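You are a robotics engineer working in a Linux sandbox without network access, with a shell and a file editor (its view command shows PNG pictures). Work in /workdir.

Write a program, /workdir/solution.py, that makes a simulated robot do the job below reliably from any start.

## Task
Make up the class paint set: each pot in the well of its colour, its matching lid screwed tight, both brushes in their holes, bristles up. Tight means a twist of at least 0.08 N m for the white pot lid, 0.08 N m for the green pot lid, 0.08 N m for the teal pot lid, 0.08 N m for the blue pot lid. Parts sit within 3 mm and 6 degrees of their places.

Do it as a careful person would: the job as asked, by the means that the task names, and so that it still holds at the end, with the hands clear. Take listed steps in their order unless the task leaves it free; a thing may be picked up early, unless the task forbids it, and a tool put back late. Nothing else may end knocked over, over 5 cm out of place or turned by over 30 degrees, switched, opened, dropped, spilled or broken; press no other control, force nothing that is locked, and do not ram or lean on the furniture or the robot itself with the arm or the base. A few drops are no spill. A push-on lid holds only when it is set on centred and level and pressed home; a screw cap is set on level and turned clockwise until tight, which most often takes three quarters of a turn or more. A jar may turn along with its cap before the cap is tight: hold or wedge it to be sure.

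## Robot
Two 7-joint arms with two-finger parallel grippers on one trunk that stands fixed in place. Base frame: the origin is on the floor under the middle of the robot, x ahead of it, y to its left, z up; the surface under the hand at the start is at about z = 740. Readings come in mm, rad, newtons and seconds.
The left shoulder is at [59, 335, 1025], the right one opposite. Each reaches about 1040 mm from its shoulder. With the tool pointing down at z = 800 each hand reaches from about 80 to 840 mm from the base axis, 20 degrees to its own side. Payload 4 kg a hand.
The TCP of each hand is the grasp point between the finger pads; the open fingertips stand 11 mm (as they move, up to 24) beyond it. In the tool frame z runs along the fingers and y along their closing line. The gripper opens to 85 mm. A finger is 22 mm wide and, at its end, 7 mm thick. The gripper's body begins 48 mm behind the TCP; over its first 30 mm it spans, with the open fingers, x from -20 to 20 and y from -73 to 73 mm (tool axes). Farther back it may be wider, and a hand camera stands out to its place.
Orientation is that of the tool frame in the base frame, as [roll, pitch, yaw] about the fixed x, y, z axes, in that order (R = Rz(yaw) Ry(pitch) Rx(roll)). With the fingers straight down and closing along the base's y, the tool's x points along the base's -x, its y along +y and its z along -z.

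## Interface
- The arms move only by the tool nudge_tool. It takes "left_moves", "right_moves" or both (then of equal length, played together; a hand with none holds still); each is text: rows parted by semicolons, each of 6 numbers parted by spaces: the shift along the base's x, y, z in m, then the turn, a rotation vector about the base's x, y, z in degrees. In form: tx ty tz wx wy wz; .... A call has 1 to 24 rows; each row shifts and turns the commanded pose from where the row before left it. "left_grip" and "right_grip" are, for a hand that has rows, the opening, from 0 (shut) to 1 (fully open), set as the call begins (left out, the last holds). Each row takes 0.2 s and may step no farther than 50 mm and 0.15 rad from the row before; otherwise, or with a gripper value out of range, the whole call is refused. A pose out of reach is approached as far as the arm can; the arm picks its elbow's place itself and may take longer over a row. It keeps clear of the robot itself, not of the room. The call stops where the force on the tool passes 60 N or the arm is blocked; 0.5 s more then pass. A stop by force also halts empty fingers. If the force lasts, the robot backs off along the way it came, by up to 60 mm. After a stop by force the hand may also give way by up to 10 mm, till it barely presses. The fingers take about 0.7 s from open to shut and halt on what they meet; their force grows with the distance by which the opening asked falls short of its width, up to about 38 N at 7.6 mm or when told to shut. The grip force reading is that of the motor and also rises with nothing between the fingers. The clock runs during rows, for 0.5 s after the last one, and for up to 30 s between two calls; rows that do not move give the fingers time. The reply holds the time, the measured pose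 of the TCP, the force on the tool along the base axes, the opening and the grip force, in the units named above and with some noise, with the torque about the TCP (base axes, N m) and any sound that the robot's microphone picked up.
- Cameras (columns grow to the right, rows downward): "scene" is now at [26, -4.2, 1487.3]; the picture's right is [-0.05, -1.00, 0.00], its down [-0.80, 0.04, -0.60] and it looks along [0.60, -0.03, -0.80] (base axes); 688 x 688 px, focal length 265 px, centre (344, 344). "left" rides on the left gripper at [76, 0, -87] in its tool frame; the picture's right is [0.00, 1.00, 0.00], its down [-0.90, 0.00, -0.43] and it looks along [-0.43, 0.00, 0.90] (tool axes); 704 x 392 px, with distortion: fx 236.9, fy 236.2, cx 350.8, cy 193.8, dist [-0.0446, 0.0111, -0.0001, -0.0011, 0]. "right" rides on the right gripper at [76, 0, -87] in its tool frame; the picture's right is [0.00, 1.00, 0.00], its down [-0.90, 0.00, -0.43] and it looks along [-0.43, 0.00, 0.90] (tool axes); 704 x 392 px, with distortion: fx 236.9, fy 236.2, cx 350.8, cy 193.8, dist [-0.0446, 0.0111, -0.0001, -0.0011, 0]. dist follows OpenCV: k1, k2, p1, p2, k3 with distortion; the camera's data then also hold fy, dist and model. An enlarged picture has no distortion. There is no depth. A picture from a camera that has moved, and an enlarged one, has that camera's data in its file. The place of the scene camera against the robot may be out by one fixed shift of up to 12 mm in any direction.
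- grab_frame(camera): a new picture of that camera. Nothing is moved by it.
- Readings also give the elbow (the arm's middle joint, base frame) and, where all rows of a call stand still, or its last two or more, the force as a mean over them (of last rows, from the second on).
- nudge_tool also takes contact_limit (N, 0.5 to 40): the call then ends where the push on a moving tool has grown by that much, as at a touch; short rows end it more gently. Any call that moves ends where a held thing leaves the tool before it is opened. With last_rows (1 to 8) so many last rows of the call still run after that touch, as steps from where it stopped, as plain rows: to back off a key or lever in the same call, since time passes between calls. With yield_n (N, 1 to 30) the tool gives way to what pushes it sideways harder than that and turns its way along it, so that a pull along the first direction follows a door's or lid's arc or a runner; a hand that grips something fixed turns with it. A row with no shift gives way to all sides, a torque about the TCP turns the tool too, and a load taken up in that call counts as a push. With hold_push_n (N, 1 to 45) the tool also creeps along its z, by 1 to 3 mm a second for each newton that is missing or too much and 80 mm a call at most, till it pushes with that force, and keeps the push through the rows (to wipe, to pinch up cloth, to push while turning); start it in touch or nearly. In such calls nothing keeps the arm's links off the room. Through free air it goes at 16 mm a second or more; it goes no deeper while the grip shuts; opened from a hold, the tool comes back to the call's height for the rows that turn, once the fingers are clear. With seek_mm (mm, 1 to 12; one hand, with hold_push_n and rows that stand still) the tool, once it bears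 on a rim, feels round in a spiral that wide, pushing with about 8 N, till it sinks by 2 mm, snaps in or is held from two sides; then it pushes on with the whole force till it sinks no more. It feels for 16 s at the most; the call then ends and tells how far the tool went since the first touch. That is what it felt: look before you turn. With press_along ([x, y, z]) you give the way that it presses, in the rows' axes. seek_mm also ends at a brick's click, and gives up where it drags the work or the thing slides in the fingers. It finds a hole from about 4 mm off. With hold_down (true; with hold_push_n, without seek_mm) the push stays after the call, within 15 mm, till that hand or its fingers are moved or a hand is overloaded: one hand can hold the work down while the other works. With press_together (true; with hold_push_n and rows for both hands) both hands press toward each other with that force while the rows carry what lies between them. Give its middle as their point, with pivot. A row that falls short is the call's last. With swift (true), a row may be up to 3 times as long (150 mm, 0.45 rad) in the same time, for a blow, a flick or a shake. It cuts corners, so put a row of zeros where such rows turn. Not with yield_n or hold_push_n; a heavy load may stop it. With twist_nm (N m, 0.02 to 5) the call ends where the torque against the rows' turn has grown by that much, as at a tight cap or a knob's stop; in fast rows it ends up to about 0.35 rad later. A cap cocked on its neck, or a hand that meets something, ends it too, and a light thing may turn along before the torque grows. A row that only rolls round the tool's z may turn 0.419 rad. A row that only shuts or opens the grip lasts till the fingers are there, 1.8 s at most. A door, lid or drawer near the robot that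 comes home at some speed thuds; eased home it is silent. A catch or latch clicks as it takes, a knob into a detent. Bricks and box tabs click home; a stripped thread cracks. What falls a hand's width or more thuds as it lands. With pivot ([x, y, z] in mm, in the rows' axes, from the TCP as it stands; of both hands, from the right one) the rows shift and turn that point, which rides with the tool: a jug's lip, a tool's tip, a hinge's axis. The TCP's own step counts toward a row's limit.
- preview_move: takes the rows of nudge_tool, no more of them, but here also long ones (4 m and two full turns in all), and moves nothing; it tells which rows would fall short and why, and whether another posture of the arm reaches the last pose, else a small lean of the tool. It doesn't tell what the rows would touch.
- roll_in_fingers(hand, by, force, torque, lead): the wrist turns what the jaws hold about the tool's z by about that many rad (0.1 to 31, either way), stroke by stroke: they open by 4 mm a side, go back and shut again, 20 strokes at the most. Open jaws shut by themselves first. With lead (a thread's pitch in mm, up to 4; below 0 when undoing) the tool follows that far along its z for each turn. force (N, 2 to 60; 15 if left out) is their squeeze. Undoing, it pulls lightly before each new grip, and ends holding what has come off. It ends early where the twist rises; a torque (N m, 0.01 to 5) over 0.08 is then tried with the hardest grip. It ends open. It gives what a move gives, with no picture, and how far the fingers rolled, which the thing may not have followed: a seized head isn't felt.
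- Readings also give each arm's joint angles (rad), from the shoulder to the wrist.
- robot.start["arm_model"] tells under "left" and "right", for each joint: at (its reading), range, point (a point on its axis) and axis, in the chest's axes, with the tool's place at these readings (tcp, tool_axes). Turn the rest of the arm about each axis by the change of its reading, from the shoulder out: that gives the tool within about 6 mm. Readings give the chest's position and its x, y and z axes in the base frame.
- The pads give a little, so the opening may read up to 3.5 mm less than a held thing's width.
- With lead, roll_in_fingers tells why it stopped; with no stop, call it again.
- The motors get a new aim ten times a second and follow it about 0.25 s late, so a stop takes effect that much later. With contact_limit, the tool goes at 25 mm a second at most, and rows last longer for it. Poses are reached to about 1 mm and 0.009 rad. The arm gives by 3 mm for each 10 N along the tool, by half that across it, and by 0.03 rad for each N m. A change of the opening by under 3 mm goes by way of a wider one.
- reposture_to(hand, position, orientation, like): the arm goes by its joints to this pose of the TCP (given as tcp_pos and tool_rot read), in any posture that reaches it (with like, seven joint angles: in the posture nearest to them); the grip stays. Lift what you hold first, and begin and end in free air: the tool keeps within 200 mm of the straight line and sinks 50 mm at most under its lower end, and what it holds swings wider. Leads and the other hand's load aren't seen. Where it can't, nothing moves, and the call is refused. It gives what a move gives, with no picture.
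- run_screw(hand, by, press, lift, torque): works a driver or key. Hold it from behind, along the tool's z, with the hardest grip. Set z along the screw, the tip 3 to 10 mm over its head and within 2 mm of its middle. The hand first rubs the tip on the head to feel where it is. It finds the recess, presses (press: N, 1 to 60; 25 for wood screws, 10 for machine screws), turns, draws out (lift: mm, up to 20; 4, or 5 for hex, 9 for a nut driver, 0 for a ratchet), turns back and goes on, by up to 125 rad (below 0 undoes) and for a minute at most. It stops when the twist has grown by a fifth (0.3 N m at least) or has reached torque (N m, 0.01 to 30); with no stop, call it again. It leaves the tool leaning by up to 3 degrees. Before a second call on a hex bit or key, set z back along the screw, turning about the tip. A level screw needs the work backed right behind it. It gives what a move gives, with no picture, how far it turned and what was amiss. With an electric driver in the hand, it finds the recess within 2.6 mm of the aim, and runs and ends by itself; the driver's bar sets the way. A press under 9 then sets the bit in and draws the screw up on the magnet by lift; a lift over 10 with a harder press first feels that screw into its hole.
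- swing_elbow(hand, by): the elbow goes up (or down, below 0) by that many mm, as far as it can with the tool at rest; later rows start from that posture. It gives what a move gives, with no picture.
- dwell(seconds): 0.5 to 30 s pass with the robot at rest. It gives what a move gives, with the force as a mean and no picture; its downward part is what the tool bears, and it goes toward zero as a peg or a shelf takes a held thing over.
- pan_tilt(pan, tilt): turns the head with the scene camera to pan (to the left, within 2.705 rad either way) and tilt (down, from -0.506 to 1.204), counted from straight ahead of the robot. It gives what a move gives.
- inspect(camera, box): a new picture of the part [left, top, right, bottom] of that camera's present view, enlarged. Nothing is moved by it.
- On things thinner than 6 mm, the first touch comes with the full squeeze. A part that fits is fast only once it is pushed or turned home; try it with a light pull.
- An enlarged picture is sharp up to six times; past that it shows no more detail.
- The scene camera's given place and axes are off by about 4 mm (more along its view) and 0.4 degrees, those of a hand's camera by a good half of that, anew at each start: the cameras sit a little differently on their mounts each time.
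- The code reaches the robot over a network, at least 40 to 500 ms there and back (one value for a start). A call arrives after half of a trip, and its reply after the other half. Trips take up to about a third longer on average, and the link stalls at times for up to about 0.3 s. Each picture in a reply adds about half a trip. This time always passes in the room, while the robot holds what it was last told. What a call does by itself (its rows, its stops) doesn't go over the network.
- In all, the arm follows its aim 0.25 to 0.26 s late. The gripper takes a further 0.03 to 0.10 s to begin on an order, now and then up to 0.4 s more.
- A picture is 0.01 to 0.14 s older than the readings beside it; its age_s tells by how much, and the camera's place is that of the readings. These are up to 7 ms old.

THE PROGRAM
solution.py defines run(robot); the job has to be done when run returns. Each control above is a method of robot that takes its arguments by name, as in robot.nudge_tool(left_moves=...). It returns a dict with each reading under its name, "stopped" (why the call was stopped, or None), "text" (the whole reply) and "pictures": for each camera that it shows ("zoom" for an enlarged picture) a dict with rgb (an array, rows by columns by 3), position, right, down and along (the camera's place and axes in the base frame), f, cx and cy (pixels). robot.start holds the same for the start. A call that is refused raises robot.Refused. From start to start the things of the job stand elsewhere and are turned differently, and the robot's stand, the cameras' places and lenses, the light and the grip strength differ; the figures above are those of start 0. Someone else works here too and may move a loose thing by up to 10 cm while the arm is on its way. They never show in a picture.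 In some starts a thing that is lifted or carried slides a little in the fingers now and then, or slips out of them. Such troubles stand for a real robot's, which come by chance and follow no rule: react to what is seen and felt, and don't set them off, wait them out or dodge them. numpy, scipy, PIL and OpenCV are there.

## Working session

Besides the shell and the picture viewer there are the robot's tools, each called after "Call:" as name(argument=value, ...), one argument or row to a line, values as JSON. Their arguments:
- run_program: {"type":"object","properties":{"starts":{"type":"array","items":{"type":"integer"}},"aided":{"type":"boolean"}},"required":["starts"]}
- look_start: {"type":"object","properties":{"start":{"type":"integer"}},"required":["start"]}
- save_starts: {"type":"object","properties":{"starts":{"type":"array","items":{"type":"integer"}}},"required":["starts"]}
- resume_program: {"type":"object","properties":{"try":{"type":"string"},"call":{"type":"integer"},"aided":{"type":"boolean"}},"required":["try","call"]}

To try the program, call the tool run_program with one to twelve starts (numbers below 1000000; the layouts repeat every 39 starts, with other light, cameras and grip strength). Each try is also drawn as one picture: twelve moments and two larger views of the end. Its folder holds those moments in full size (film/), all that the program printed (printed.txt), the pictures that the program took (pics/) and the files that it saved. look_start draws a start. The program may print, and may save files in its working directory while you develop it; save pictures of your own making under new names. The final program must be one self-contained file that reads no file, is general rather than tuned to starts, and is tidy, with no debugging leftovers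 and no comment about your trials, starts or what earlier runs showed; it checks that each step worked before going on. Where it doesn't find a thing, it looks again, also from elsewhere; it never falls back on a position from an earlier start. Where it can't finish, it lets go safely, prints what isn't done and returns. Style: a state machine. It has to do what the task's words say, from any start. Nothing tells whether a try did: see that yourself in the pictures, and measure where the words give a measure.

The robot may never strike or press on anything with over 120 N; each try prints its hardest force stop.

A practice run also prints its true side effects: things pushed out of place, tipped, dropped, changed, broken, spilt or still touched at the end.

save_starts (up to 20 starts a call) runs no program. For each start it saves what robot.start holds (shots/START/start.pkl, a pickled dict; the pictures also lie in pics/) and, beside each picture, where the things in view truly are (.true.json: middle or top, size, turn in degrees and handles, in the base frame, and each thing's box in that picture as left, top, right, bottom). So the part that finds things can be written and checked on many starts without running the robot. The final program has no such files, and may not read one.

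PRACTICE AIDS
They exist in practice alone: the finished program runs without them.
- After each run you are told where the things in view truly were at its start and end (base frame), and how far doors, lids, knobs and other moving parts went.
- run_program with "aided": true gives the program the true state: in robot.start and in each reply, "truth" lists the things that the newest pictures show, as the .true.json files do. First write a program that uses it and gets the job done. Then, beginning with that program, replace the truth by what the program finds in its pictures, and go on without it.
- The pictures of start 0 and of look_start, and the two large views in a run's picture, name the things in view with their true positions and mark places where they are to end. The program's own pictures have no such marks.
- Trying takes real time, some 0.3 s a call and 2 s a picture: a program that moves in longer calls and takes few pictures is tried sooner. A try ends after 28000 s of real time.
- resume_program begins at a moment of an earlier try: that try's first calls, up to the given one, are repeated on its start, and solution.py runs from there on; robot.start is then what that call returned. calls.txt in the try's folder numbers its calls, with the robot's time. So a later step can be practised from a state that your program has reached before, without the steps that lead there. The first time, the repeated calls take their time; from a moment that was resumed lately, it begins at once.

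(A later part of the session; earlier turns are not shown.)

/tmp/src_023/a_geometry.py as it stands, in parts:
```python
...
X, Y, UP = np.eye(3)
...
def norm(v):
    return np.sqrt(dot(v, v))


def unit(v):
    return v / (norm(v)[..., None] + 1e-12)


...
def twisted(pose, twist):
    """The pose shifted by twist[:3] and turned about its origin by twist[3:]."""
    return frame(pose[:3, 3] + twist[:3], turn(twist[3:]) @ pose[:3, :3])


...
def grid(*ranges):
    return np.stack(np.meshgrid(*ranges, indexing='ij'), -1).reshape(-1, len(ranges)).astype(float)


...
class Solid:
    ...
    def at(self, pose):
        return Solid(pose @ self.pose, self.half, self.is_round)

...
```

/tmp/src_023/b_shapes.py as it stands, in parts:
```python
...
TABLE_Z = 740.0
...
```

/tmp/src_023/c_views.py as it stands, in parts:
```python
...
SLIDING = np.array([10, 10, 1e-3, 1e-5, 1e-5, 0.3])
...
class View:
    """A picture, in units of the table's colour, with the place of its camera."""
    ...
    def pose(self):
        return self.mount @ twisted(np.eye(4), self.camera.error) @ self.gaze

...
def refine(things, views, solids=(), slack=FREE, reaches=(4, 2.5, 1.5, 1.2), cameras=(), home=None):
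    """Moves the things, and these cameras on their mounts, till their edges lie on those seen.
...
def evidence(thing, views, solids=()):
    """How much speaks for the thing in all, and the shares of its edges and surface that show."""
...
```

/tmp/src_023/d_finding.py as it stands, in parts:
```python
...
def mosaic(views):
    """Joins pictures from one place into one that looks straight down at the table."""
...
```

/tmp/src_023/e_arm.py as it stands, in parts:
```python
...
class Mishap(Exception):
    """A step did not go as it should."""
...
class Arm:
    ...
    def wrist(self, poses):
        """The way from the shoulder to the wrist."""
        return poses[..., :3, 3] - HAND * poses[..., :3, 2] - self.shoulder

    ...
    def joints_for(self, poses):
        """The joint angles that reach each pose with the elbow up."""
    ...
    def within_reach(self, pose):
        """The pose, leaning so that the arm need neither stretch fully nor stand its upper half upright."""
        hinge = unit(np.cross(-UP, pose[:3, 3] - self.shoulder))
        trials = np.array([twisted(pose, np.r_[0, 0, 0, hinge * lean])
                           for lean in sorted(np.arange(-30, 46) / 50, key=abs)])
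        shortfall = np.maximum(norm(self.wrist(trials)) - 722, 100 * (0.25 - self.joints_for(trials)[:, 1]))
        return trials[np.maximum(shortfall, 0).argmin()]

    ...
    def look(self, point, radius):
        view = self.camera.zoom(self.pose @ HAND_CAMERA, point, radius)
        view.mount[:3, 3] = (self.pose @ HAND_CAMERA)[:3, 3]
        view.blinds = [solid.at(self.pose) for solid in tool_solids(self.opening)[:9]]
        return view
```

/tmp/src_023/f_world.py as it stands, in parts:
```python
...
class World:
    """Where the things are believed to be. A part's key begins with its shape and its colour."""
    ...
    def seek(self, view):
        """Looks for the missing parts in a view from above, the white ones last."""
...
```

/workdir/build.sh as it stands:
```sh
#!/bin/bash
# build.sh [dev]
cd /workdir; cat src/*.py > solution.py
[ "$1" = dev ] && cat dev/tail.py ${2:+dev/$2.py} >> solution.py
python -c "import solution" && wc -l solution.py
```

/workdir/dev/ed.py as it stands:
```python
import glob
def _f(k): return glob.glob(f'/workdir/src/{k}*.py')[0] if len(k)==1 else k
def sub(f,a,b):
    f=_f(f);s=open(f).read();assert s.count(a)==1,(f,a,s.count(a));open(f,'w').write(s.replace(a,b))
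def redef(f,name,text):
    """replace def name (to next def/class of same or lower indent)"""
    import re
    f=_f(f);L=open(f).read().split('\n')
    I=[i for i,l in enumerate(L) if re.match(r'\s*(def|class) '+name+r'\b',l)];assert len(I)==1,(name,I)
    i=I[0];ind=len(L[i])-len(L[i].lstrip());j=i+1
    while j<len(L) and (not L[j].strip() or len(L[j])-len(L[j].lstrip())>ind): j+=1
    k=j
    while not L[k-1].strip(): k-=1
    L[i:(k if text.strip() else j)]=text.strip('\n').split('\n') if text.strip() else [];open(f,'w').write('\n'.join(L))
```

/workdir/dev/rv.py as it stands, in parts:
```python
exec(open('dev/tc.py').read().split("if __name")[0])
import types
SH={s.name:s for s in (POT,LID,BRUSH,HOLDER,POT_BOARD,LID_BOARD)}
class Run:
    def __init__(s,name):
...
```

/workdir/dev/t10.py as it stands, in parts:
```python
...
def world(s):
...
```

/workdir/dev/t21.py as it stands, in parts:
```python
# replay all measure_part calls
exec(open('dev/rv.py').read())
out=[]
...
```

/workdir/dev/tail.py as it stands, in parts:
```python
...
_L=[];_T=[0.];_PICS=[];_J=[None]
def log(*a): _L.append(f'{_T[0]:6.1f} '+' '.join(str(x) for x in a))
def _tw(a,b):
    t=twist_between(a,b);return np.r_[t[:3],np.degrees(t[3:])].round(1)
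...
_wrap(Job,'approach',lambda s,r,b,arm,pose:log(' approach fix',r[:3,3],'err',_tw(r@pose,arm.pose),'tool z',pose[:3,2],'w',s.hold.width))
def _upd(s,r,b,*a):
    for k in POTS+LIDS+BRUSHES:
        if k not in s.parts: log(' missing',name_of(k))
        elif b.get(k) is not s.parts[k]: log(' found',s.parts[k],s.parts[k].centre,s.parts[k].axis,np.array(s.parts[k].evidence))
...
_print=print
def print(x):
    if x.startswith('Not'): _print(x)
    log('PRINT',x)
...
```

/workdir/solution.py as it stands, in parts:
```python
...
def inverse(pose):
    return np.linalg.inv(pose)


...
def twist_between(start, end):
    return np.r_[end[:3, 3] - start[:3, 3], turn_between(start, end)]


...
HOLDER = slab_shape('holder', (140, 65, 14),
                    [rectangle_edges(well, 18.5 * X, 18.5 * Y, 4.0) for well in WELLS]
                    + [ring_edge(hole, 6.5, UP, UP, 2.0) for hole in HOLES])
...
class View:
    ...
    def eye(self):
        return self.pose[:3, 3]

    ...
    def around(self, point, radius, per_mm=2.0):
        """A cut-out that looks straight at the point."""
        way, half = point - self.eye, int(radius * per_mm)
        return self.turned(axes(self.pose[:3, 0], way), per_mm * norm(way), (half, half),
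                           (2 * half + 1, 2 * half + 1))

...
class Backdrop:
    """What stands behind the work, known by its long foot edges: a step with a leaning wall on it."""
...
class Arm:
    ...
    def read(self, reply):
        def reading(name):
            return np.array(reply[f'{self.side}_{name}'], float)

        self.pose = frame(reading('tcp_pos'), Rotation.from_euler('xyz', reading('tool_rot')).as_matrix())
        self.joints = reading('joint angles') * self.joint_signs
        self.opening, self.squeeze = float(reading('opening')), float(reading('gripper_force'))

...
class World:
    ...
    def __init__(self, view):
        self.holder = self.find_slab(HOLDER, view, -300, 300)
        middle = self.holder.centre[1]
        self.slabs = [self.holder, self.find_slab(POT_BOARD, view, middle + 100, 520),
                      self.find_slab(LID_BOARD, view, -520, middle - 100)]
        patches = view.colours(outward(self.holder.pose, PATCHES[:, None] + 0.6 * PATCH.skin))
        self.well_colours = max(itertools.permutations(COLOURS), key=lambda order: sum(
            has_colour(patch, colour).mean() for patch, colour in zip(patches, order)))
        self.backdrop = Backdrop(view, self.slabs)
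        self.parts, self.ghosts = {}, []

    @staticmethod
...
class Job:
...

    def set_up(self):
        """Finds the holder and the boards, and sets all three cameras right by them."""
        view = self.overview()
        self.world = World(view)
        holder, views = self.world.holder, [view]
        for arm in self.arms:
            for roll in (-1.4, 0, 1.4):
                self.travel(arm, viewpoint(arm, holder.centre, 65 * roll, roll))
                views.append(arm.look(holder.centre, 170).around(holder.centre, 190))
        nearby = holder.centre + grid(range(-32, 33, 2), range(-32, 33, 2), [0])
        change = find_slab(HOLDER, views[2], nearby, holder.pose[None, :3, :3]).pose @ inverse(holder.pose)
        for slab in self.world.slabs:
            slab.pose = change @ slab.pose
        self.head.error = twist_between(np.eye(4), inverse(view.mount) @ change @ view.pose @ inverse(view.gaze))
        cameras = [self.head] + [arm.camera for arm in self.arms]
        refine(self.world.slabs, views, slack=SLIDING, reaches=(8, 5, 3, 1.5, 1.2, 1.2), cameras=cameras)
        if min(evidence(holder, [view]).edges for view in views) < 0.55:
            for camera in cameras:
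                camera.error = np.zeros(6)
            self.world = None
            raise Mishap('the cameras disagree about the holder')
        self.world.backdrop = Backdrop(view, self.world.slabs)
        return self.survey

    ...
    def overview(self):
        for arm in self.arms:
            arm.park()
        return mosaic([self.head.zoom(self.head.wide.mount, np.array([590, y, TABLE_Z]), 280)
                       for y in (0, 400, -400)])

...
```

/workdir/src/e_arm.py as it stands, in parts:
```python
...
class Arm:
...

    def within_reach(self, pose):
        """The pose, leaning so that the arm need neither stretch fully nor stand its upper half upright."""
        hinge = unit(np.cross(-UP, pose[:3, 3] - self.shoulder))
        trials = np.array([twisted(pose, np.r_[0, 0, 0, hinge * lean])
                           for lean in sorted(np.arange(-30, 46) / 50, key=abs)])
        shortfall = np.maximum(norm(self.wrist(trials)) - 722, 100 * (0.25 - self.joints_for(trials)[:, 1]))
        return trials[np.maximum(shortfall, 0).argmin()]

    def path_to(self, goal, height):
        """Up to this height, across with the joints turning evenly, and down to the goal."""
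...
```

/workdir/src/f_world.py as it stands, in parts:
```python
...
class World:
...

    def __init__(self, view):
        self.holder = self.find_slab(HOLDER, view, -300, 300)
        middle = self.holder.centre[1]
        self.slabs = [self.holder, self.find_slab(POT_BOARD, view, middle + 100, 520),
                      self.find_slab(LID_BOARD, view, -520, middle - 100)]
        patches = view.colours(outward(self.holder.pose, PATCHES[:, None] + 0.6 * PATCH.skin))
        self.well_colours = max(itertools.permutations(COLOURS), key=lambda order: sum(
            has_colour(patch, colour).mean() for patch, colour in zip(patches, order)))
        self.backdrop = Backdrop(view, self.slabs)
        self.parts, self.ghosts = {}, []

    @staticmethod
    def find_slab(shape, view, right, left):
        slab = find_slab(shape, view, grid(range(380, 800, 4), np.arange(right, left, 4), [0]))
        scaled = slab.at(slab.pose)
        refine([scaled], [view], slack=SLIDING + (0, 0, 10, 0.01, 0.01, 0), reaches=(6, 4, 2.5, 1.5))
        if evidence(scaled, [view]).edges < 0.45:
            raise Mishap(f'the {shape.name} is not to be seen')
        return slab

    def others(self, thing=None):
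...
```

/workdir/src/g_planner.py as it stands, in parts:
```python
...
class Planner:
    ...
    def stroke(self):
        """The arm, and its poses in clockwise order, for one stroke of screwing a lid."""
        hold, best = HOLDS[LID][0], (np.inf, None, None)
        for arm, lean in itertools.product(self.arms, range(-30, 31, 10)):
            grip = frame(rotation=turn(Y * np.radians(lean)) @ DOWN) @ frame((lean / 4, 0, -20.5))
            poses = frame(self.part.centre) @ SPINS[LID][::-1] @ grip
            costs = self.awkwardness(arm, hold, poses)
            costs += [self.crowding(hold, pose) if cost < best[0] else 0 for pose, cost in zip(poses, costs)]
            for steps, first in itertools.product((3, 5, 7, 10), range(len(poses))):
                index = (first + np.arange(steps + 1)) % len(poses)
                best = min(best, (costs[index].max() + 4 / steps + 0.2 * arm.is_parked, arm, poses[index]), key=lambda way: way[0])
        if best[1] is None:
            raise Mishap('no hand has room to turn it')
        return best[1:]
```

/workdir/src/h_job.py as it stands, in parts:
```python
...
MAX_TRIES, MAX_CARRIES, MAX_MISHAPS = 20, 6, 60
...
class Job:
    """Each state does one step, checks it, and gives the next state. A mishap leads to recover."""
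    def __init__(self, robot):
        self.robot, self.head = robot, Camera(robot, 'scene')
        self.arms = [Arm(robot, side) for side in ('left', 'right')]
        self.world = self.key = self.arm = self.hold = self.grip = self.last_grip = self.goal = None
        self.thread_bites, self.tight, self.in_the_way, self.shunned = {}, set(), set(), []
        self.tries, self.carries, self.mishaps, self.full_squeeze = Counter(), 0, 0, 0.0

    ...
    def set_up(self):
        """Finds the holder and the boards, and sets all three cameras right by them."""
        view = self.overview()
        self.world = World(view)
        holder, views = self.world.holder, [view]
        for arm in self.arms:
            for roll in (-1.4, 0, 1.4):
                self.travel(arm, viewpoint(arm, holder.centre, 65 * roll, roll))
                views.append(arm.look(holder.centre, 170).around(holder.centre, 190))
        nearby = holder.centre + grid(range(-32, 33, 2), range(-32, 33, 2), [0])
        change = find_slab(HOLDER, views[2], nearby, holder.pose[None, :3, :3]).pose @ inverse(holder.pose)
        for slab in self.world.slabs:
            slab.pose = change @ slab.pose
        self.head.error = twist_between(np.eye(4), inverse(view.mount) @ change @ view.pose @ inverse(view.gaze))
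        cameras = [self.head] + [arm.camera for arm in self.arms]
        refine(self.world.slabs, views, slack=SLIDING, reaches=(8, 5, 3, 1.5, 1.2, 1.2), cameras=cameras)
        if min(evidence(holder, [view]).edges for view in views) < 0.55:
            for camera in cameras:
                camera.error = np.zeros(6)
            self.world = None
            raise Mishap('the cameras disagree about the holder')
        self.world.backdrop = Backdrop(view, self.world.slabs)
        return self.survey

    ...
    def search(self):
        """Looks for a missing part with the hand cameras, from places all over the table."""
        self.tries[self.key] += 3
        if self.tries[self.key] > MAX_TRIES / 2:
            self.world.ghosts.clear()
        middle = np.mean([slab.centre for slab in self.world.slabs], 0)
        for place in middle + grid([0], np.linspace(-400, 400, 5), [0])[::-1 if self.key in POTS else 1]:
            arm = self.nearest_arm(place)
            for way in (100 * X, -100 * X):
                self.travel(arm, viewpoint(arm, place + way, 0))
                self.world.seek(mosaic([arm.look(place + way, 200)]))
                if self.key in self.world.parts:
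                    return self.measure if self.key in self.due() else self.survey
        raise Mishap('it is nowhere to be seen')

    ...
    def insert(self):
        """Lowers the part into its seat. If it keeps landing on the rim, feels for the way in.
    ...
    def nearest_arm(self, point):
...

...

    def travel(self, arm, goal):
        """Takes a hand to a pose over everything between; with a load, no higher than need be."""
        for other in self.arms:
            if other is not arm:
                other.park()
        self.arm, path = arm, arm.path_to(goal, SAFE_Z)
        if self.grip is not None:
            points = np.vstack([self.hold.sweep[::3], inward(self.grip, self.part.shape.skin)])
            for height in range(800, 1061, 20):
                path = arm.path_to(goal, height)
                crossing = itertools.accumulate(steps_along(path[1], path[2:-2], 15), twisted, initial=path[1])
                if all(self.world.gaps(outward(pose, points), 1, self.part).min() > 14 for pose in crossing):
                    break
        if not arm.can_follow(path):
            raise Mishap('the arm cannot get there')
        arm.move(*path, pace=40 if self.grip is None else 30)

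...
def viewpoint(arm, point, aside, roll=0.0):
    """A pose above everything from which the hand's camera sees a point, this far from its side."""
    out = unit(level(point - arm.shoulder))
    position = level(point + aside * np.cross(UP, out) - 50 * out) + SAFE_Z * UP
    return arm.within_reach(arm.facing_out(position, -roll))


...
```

View /workdir/v/a.png

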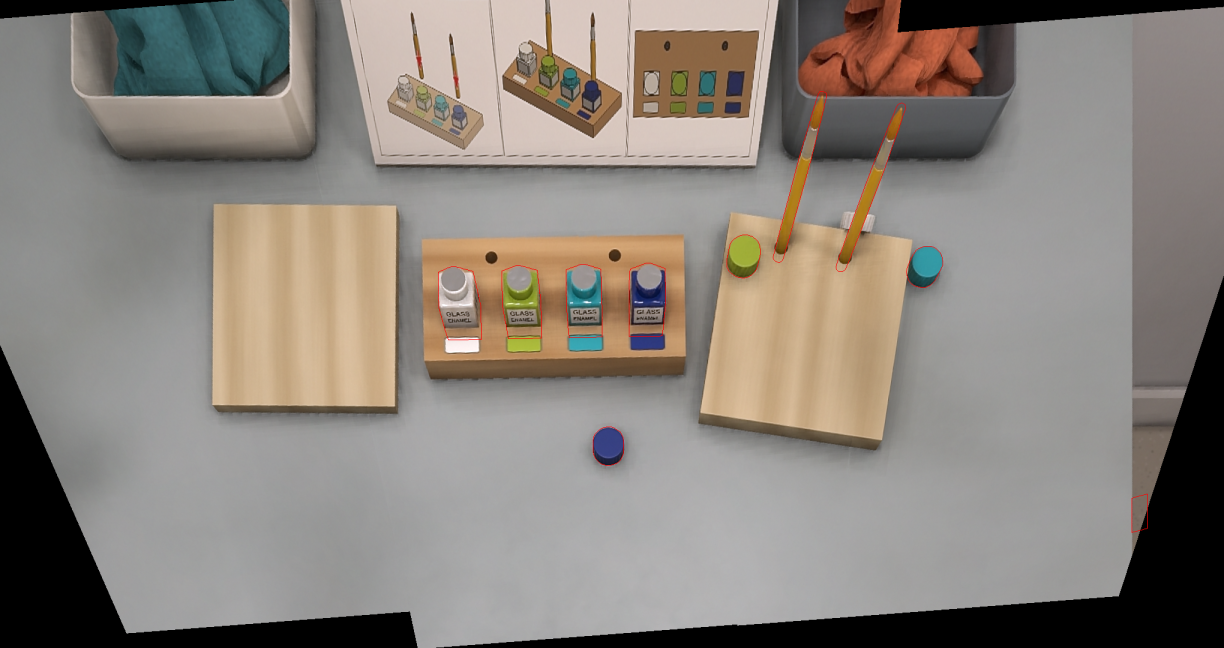

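```bash
cd /workdir && python - <<'E'
import sys
sys.path.insert(0,'dev')
from ed import *
redef('e','within_reach','''    def within_reach(self, pose):
        """The pose, leaning so that the arm need not stretch or fold fully, nor stand its upper half upright."""
        hinge = unit(np.cross(-UP, pose[:3, 3] - self.shoulder))
        trials = np.array([twisted(pose, np.r_[0, 0, 0, hinge * lean])
                           for lean in sorted(np.arange(-30, 46) / 50, key=abs)])
        span, pitch = norm(self.wrist(trials)), self.joints_for(trials)[:, 1]
        shortfall = np.max([span - 722, 300 - span, 100 * (0.25 - pitch)], axis=0, initial=0)
        return trials[shortfall.argmin()]
''')
sub('f','''    def __init__(self, view):
        self.holder =''','''    def __init__(self, view, look_again):
        self.look_again = look_again
        self.holder =''')
sub('f','''    @staticmethod
    def find_slab(shape, view, right, left):''','''    def find_slab(self, shape, view, right, left):''')
redef('f','find_slab','''    def find_slab(self, shape, first_view, right, left):
        """Finds the holder or a board between two sides, looking again from elsewhere if need be."""
        places = grid(range(380, 800, 4), np.arange(right, left, 4), [TABLE_Z])
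        for view in itertools.chain([first_view], self.look_again(places.mean(0))):
            slab = fit_slab(shape, view, places)
            scaled = slab.at(slab.pose)
            refine([scaled], [view], slack=SLIDING + (0, 0, 10, 0.01, 0.01, 0), reaches=(6, 4, 2.5, 1.5))
            if evidence(scaled, [view]).edges > 0.45:
                return slab
        raise Mishap(f'the {shape.name} is not to be seen')
''')
sub('d','def find_slab','def fit_slab')
sub('h','change = find_slab','change = fit_slab')
sub('h','World(view)','World(view, self.hand_views)')
sub('h','''            arm = self.nearest_arm(place)
            for way in (100 * X, -100 * X):
                self.travel(arm, viewpoint(arm, place + way, 0))
                self.world.seek(mosaic([arm.look(place + way, 200)]))
''','''            for view in self.hand_views(place):
                self.world.seek(view)
''')
sub('h','''    def travel(self, arm, goal):''','''    def hand_views(self, place):
        """Views of the table round a place, taken one by one as they are asked for."""
        arm = self.nearest_arm(place) if self.grip is None else self.arm
        for way in (100 * X, -100 * X):
            self.travel(arm, viewpoint(arm, place + way, 0))
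            yield mosaic([arm.look(place + way, 200)])

    def travel(self, arm, goal):''')
E
cat > dev/x4.py <<'E'
# head view fails for each slab at first; stop after the first survey
_fs=World.find_slab
def fs(s,shape,v,a,b):
    good=_fs(s,shape,v,a,b);blank=View(v.camera,v.rgb*0+1,v.lens,v.mount,v.gaze)
    try: r=_fs(s,shape,blank,a,b)
    except Mishap as e: _print(e);return good
    _print(shape.name,_tw(good.pose,r.pose));return r
World.find_slab=fs
def measure(s): _print([str(p) for p in s.world.parts.values()].__len__(),s.world.holder.centre,s.mishaps)
Job.measure=measure;MAX_MISHAPS=2
E
./build.sh dev x4
```

```text
1830 solution.py
```

Call:
run_program(
  starts=[88,86,78],
  aided=true,
)

```text
start 88: the program ran to its end; ended at 112 s after 63 calls; force stops 0; side effects: none; picture: runs/024_start88/film.png
truly, at the start (base frame, mm): paint pot holder middle [645.0, 63.0, 754.0], turned -89.0 degrees; white enamel pot middle [657.0, 419.0, 778.0], turned -113.0 degrees; green enamel pot middle [754.0, 159.0, 766.0], turned -149.0 degrees; teal enamel pot middle [591.0, 484.0, 766.0], turned -14.0 degrees; blue enamel pot middle [534.0, 80.0, 766.0], turned 57.0 degrees; chubby yellow brush middle [698.0, -252.0, 821.0], turned -99.0 degrees; chubby yellow brush middle [708.0, -183.0, 821.0], turned -99.0 degrees; white pot lid middle [737.0, -266.0, 757.0], turned 83.0 degrees; green pot lid middle [692.0, -141.0, 764.0], turned 5.0 degrees; teal pot lid middle [698.0, -344.0, 746.0], turned -85.0 degrees; blue pot lid middle [500.0, 4.0, 746.0], turned -156.0 degrees; pot board middle [651.0, 337.0, 746.0], turned -90.0 degrees
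truly, at the end (base frame, mm): paint pot holder middle [645.0, 63.0, 754.0], turned -89.0 degrees; white enamel pot middle [657.0, 419.0, 778.0], turned -113.0 degrees; green enamel pot middle [754.0, 159.0, 766.0], turned -149.0 degrees; teal enamel pot middle [591.0, 484.0, 766.0], turned -14.0 degrees; blue enamel pot middle [534.0, 80.0, 766.0], turned 57.0 degrees; chubby yellow brush middle [698.0, -252.0, 821.0], turned -99.0 degrees; chubby yellow brush middle [708.0, -183.0, 821.0], turned -99.0 degrees; white pot lid middle [737.0, -266.0, 757.0], turned 83.0 degrees; green pot lid middle [692.0, -141.0, 764.0], turned 5.0 degrees; teal pot lid middle [698.0, -344.0, 746.0], turned -85.0 degrees; blue pot lid middle [500.0, 4.0, 746.0], turned -156.0 degrees; pot board middle [651.0, 337.0, 746.0], turned -90.0 degrees; lid board middle [623.0, -211.0, 749.0], turned -99.0 degrees
holder [-5.4 -0.3 -0.  -0.   0.   0.1]
pot board [-4.1 -2.7 -0.  -0.  -0.  -0. ]
lid board [-3.3 -0.9  0.  -0.   0.   0. ]
10 [644.64  62.65 754.  ] 0

start 86: the program ran to its end; ended at 109 s after 63 calls; force stops 0; side effects: none; picture: runs/024_start86/film.png
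truly, at the start (base frame, mm): paint pot holder middle [475.0, 53.0, 754.0], turned 156.0 degrees; white enamel pot middle [732.0, 95.0, 766.0], turned -35.0 degrees; green enamel pot middle [573.0, 303.0, 778.0], turned 84.0 degrees; teal enamel pot middle [515.0, 401.0, 778.0], turned 48.0 degrees; blue enamel pot middle [751.0, 313.0, 758.0], turned 75.0 degrees; chubby yellow brush middle [693.0, -267.0, 821.0], turned -94.0 degrees; chubby yellow brush middle [698.0, -197.0, 821.0], turned -94.0 degrees; white pot lid middle [682.0, -40.0, 746.0], turned -85.0 degrees; green pot lid middle [651.0, -250.0, 764.0], turned -157.0 degrees; teal pot lid middle [752.0, -326.0, 746.0], turned -73.0 degrees; blue pot lid middle [610.0, -318.0, 764.0], turned -172.0 degrees; pot board middle [598.0, 318.0, 746.0], turned -83.0 degrees; lid board middle [615.0, -232.0, 749.0], turned -94.0 degrees
truly, at the end (base frame, mm): paint pot holder middle [475.0, 53.0, 754.0], turned 156.0 degrees; white enamel pot middle [732.0, 95.0, 766.0], turned -35.0 degrees; green enamel pot middle [573.0, 303.0, 778.0], turned 84.0 degrees; teal enamel pot middle [515.0, 401.0, 778.0], turned 48.0 degrees; blue enamel pot middle [751.0, 313.0, 758.0], turned 75.0 degrees; chubby yellow brush middle [693.0, -267.0, 821.0], turned -94.0 degrees; chubby yellow brush middle [698.0, -197.0, 821.0], turned -94.0 degrees; white pot lid middle [682.0, -40.0, 746.0], turned -85.0 degrees; green pot lid middle [651.0, -250.0, 764.0], turned -157.0 degrees; teal pot lid middle [752.0, -326.0, 746.0], turned -73.0 degrees; blue pot lid middle [610.0, -318.0, 764.0], turned -172.0 degrees; pot board middle [598.0, 318.0, 746.0], turned -83.0 degrees; lid board middle [615.0, -232.0, 749.0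], turned -94.0 degrees
holder [-0.2  5.6  0.   0.   0.  -0.5]
pot board [-5.1  5.8  0.  -0.   0.  -0.4]
lid board [-0.4  3.1 -0.   0.  -0.  -0.3]
10 [475.87  53.1  754.  ] 0

start 78: the program ran to its end; ended at 119 s after 63 calls; force stops 0; side effects: none; picture: runs/024_start78/film.png
truly, at the start (base frame, mm): paint pot holder middle [598.0, -80.0, 754.0], turned -90.0 degrees; white enamel pot middle [469.0, 42.0, 766.0], turned -166.0 degrees; green enamel pot middle [716.0, 173.0, 778.0], turned -135.0 degrees; teal enamel pot middle [711.0, 32.0, 766.0], turned -26.0 degrees; blue enamel pot middle [564.0, 347.0, 766.0], turned 41.0 degrees; chubby yellow brush middle [658.0, -410.0, 821.0], turned -89.0 degrees; chubby yellow brush middle [657.0, -340.0, 821.0], turned -89.0 degrees; white pot lid middle [443.0, -19.0, 746.0], turned -129.0 degrees; green pot lid middle [495.0, -118.0, 746.0], turned -20.0 degrees; teal pot lid middle [466.0, -262.0, 746.0], turned -172.0 degrees; blue pot lid middle [713.0, -104.0, 746.0], turned -133.0 degrees; pot board middle [627.0, 184.0, 746.0], turned -92.0 degrees; lid board middle [577.0, -382.0, 749.0], turned -89.0 degrees; leaflet middle [858.0, -105.0, 873.0], turned -90.0 degrees; teal t-shirt middle [869.0, 304.0, 777.0], its own corners (two of the hem, then the upper outer ends) [[804.0, 301.0, 745.0], [859.0, 296.0, 746.0], [905.0, 205.0, 745.0], [816.0, 377.0, 745.0]], the middle of its top edge [936.0, 292.0, 746.0], 18% lying open; cream shirt basket middle [863.0, 290.0, 770.0], turned -90.0 degrees
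truly, at the end (base frame, mm): paint pot holder middle [598.0, -80.0, 754.0], turned -90.0 degrees; white enamel pot middle [469.0, 42.0, 766.0], turned -166.0 degrees; green enamel pot middle [716.0, 173.0, 778.0], turned -135.0 degrees; teal enamel pot middle [711.0, 32.0, 766.0], turned -26.0 degrees; blue enamel pot middle [564.0, 347.0, 766.0], turned 41.0 degrees; chubby yellow brush middle [658.0, -410.0, 821.0], turned -89.0 degrees; chubby yellow brush middle [657.0, -340.0, 821.0], turned -89.0 degrees; white pot lid middle [443.0, -19.0, 746.0], turned -129.0 degrees; green pot lid middle [495.0, -118.0, 746.0], turned -20.0 degrees; teal pot lid middle [466.0, -262.0, 746.0], turned -172.0 degrees; blue pot lid middle [713.0, -104.0, 746.0], turned -133.0 degrees; lid board middle [577.0, -382.0, 749.0], turned -89.0 degrees; pot board middle [627.0, 184.0, 746.0], turned -92.0 degrees; orange t-shirt middle [867.0, -459.0, 781.0], its own corners (two of the hem, then the upper outer ends) [[849.0, -490.0, 745.0], [855.0, -431.0, 746.0], [838.0, -363.0, 745.0], [902.0, -522.0, 745.0]], the middle of its top edge [860.0, -425.0, 802.0], 16% lying open
holder [-1.4  3.2 -0.  -0.   0.   0.3]
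pot board [-5.2  0.7 -0.  -0.   0.  -0.1]
lid board [ 0.8  2.2 -0.   0.   0.   0.1]
10 [597.78 -80.24 754.  ] 0
```

```bash
cd /workdir && python - <<'E'
import sys
sys.path.insert(0,'dev')
from ed import *
redef('h','set_up','''    def set_up(self):
        """Finds the holder and the boards, and sets all three cameras right by them."""
        cameras = [self.head] + [arm.camera for arm in self.arms]
        for camera in cameras:
            camera.error = np.zeros(6)
        view = self.overview()
        world = World(view, self.hand_views)
        holder, views = world.holder, [view]
        for arm, roll in itertools.product(self.arms, (-1.4, 0, 1.4)):
            self.travel(arm, viewpoint(arm, holder.centre, 65 * roll, roll))
            views.append(arm.look(holder.centre, 170).around(holder.centre, 190))
        nearby = holder.centre + grid(range(-32, 33, 2), range(-32, 33, 2), [0])
        change = fit_slab(HOLDER, views[2], nearby, holder.pose[None, :3, :3]).pose @ inverse(holder.pose)
        for slab in world.slabs:
            slab.pose = change @ slab.pose
        self.head.error = twist_between(np.eye(4), inverse(view.mount) @ change @ view.mount)
        refine(world.slabs, views, slack=SLIDING, reaches=(8, 5, 3, 1.5, 1.2, 1.2), cameras=cameras)
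        if min(evidence(holder, [each]).edges for each in views) < 0.55:
            raise Mishap('the cameras disagree about the holder')
        world.backdrop = Backdrop(view, world.slabs)
        self.world = world
        return self.survey
''')
sub('f','''        self.backdrop = Backdrop(view, self.slabs)
        self.parts, self.ghosts = {}, []
''','''        self.backdrop, self.parts, self.ghosts = None, {}, []
''')
sub('dev/tail.py',"def _upd(","""_ev=evidence
def evidence(t,v,s=()):
    e=_ev(t,v,s)
    if t.colour=='wood' and _J[-1]=='set_up': log(' ev',t,round(e.edges,2))
    return e
def _upd(""")
E
./build.sh; awk 'length>118{print NR": "length}' solution.py; python - <<'E'
import ast,re,collections
s=open('/workdir/solution.py').read();t=ast.parse(s)
names=set()
for n in ast.walk(t):
    if isinstance(n,(ast.FunctionDef,ast.ClassDef)): names.add(n.name)
    if isinstance(n,ast.Name) and isinstance(n.ctx,ast.Store): names.add(n.id)
    if isinstance(n,ast.Attribute) and isinstance(n.ctx,ast.Store): names.add(n.attr)
    if isinstance(n,ast.arg): names.add(n.arg)
loads=collections.Counter([n.id for n in ast.walk(t) if isinstance(n,ast.Name) and isinstance(n.ctx,ast.Load)]+[n.attr for n in ast.walk(t) if isinstance(n,ast.Attribute) and isinstance(n.ctx,ast.Load)])
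print([n for n in names if not loads[n]])
E
python -m pyflakes solution.py 2>&1 | head -3; python -m pycodestyle --max-line-length=120 solution.py 2>&1 | head -3
```

```text
1753 solution.py
1204: 119
1333: 131
['__str__', '__init__', '_']
python3.13: No module named pyflakes
python3.13: No module named pycodestyle
```

```bash
cd /workdir && python - <<'E'
import sys
sys.path.insert(0,'dev')
from ed import *
redef('b','__str__','')
sub('dev/tail.py',"def log(*a)","Thing.__str__=lambda s:f'{s.colour} {s.shape.name}'\ndef log(*a)")
sub('dev/rv.py',"import types\n","import types\nThing.__str__=lambda s:f'{s.colour} {s.shape.name}'\n")
sub('g','''                best = min(best, (costs[index].max() + 4 / steps + 0.2 * arm.is_parked, arm, poses[index]), key=lambda way: way[0])
''','''                cost = costs[index].max() + 4 / steps + 0.2 * arm.is_parked
                best = (cost, arm, poses[index]) if cost < best[0] else best
''')
E
./build.sh dev; rm -rf /tmp/src_025; cp -r src /tmp/src_025; rm -rf runs/01[0-4]_*/pics
```

```text
1822 solution.py
```

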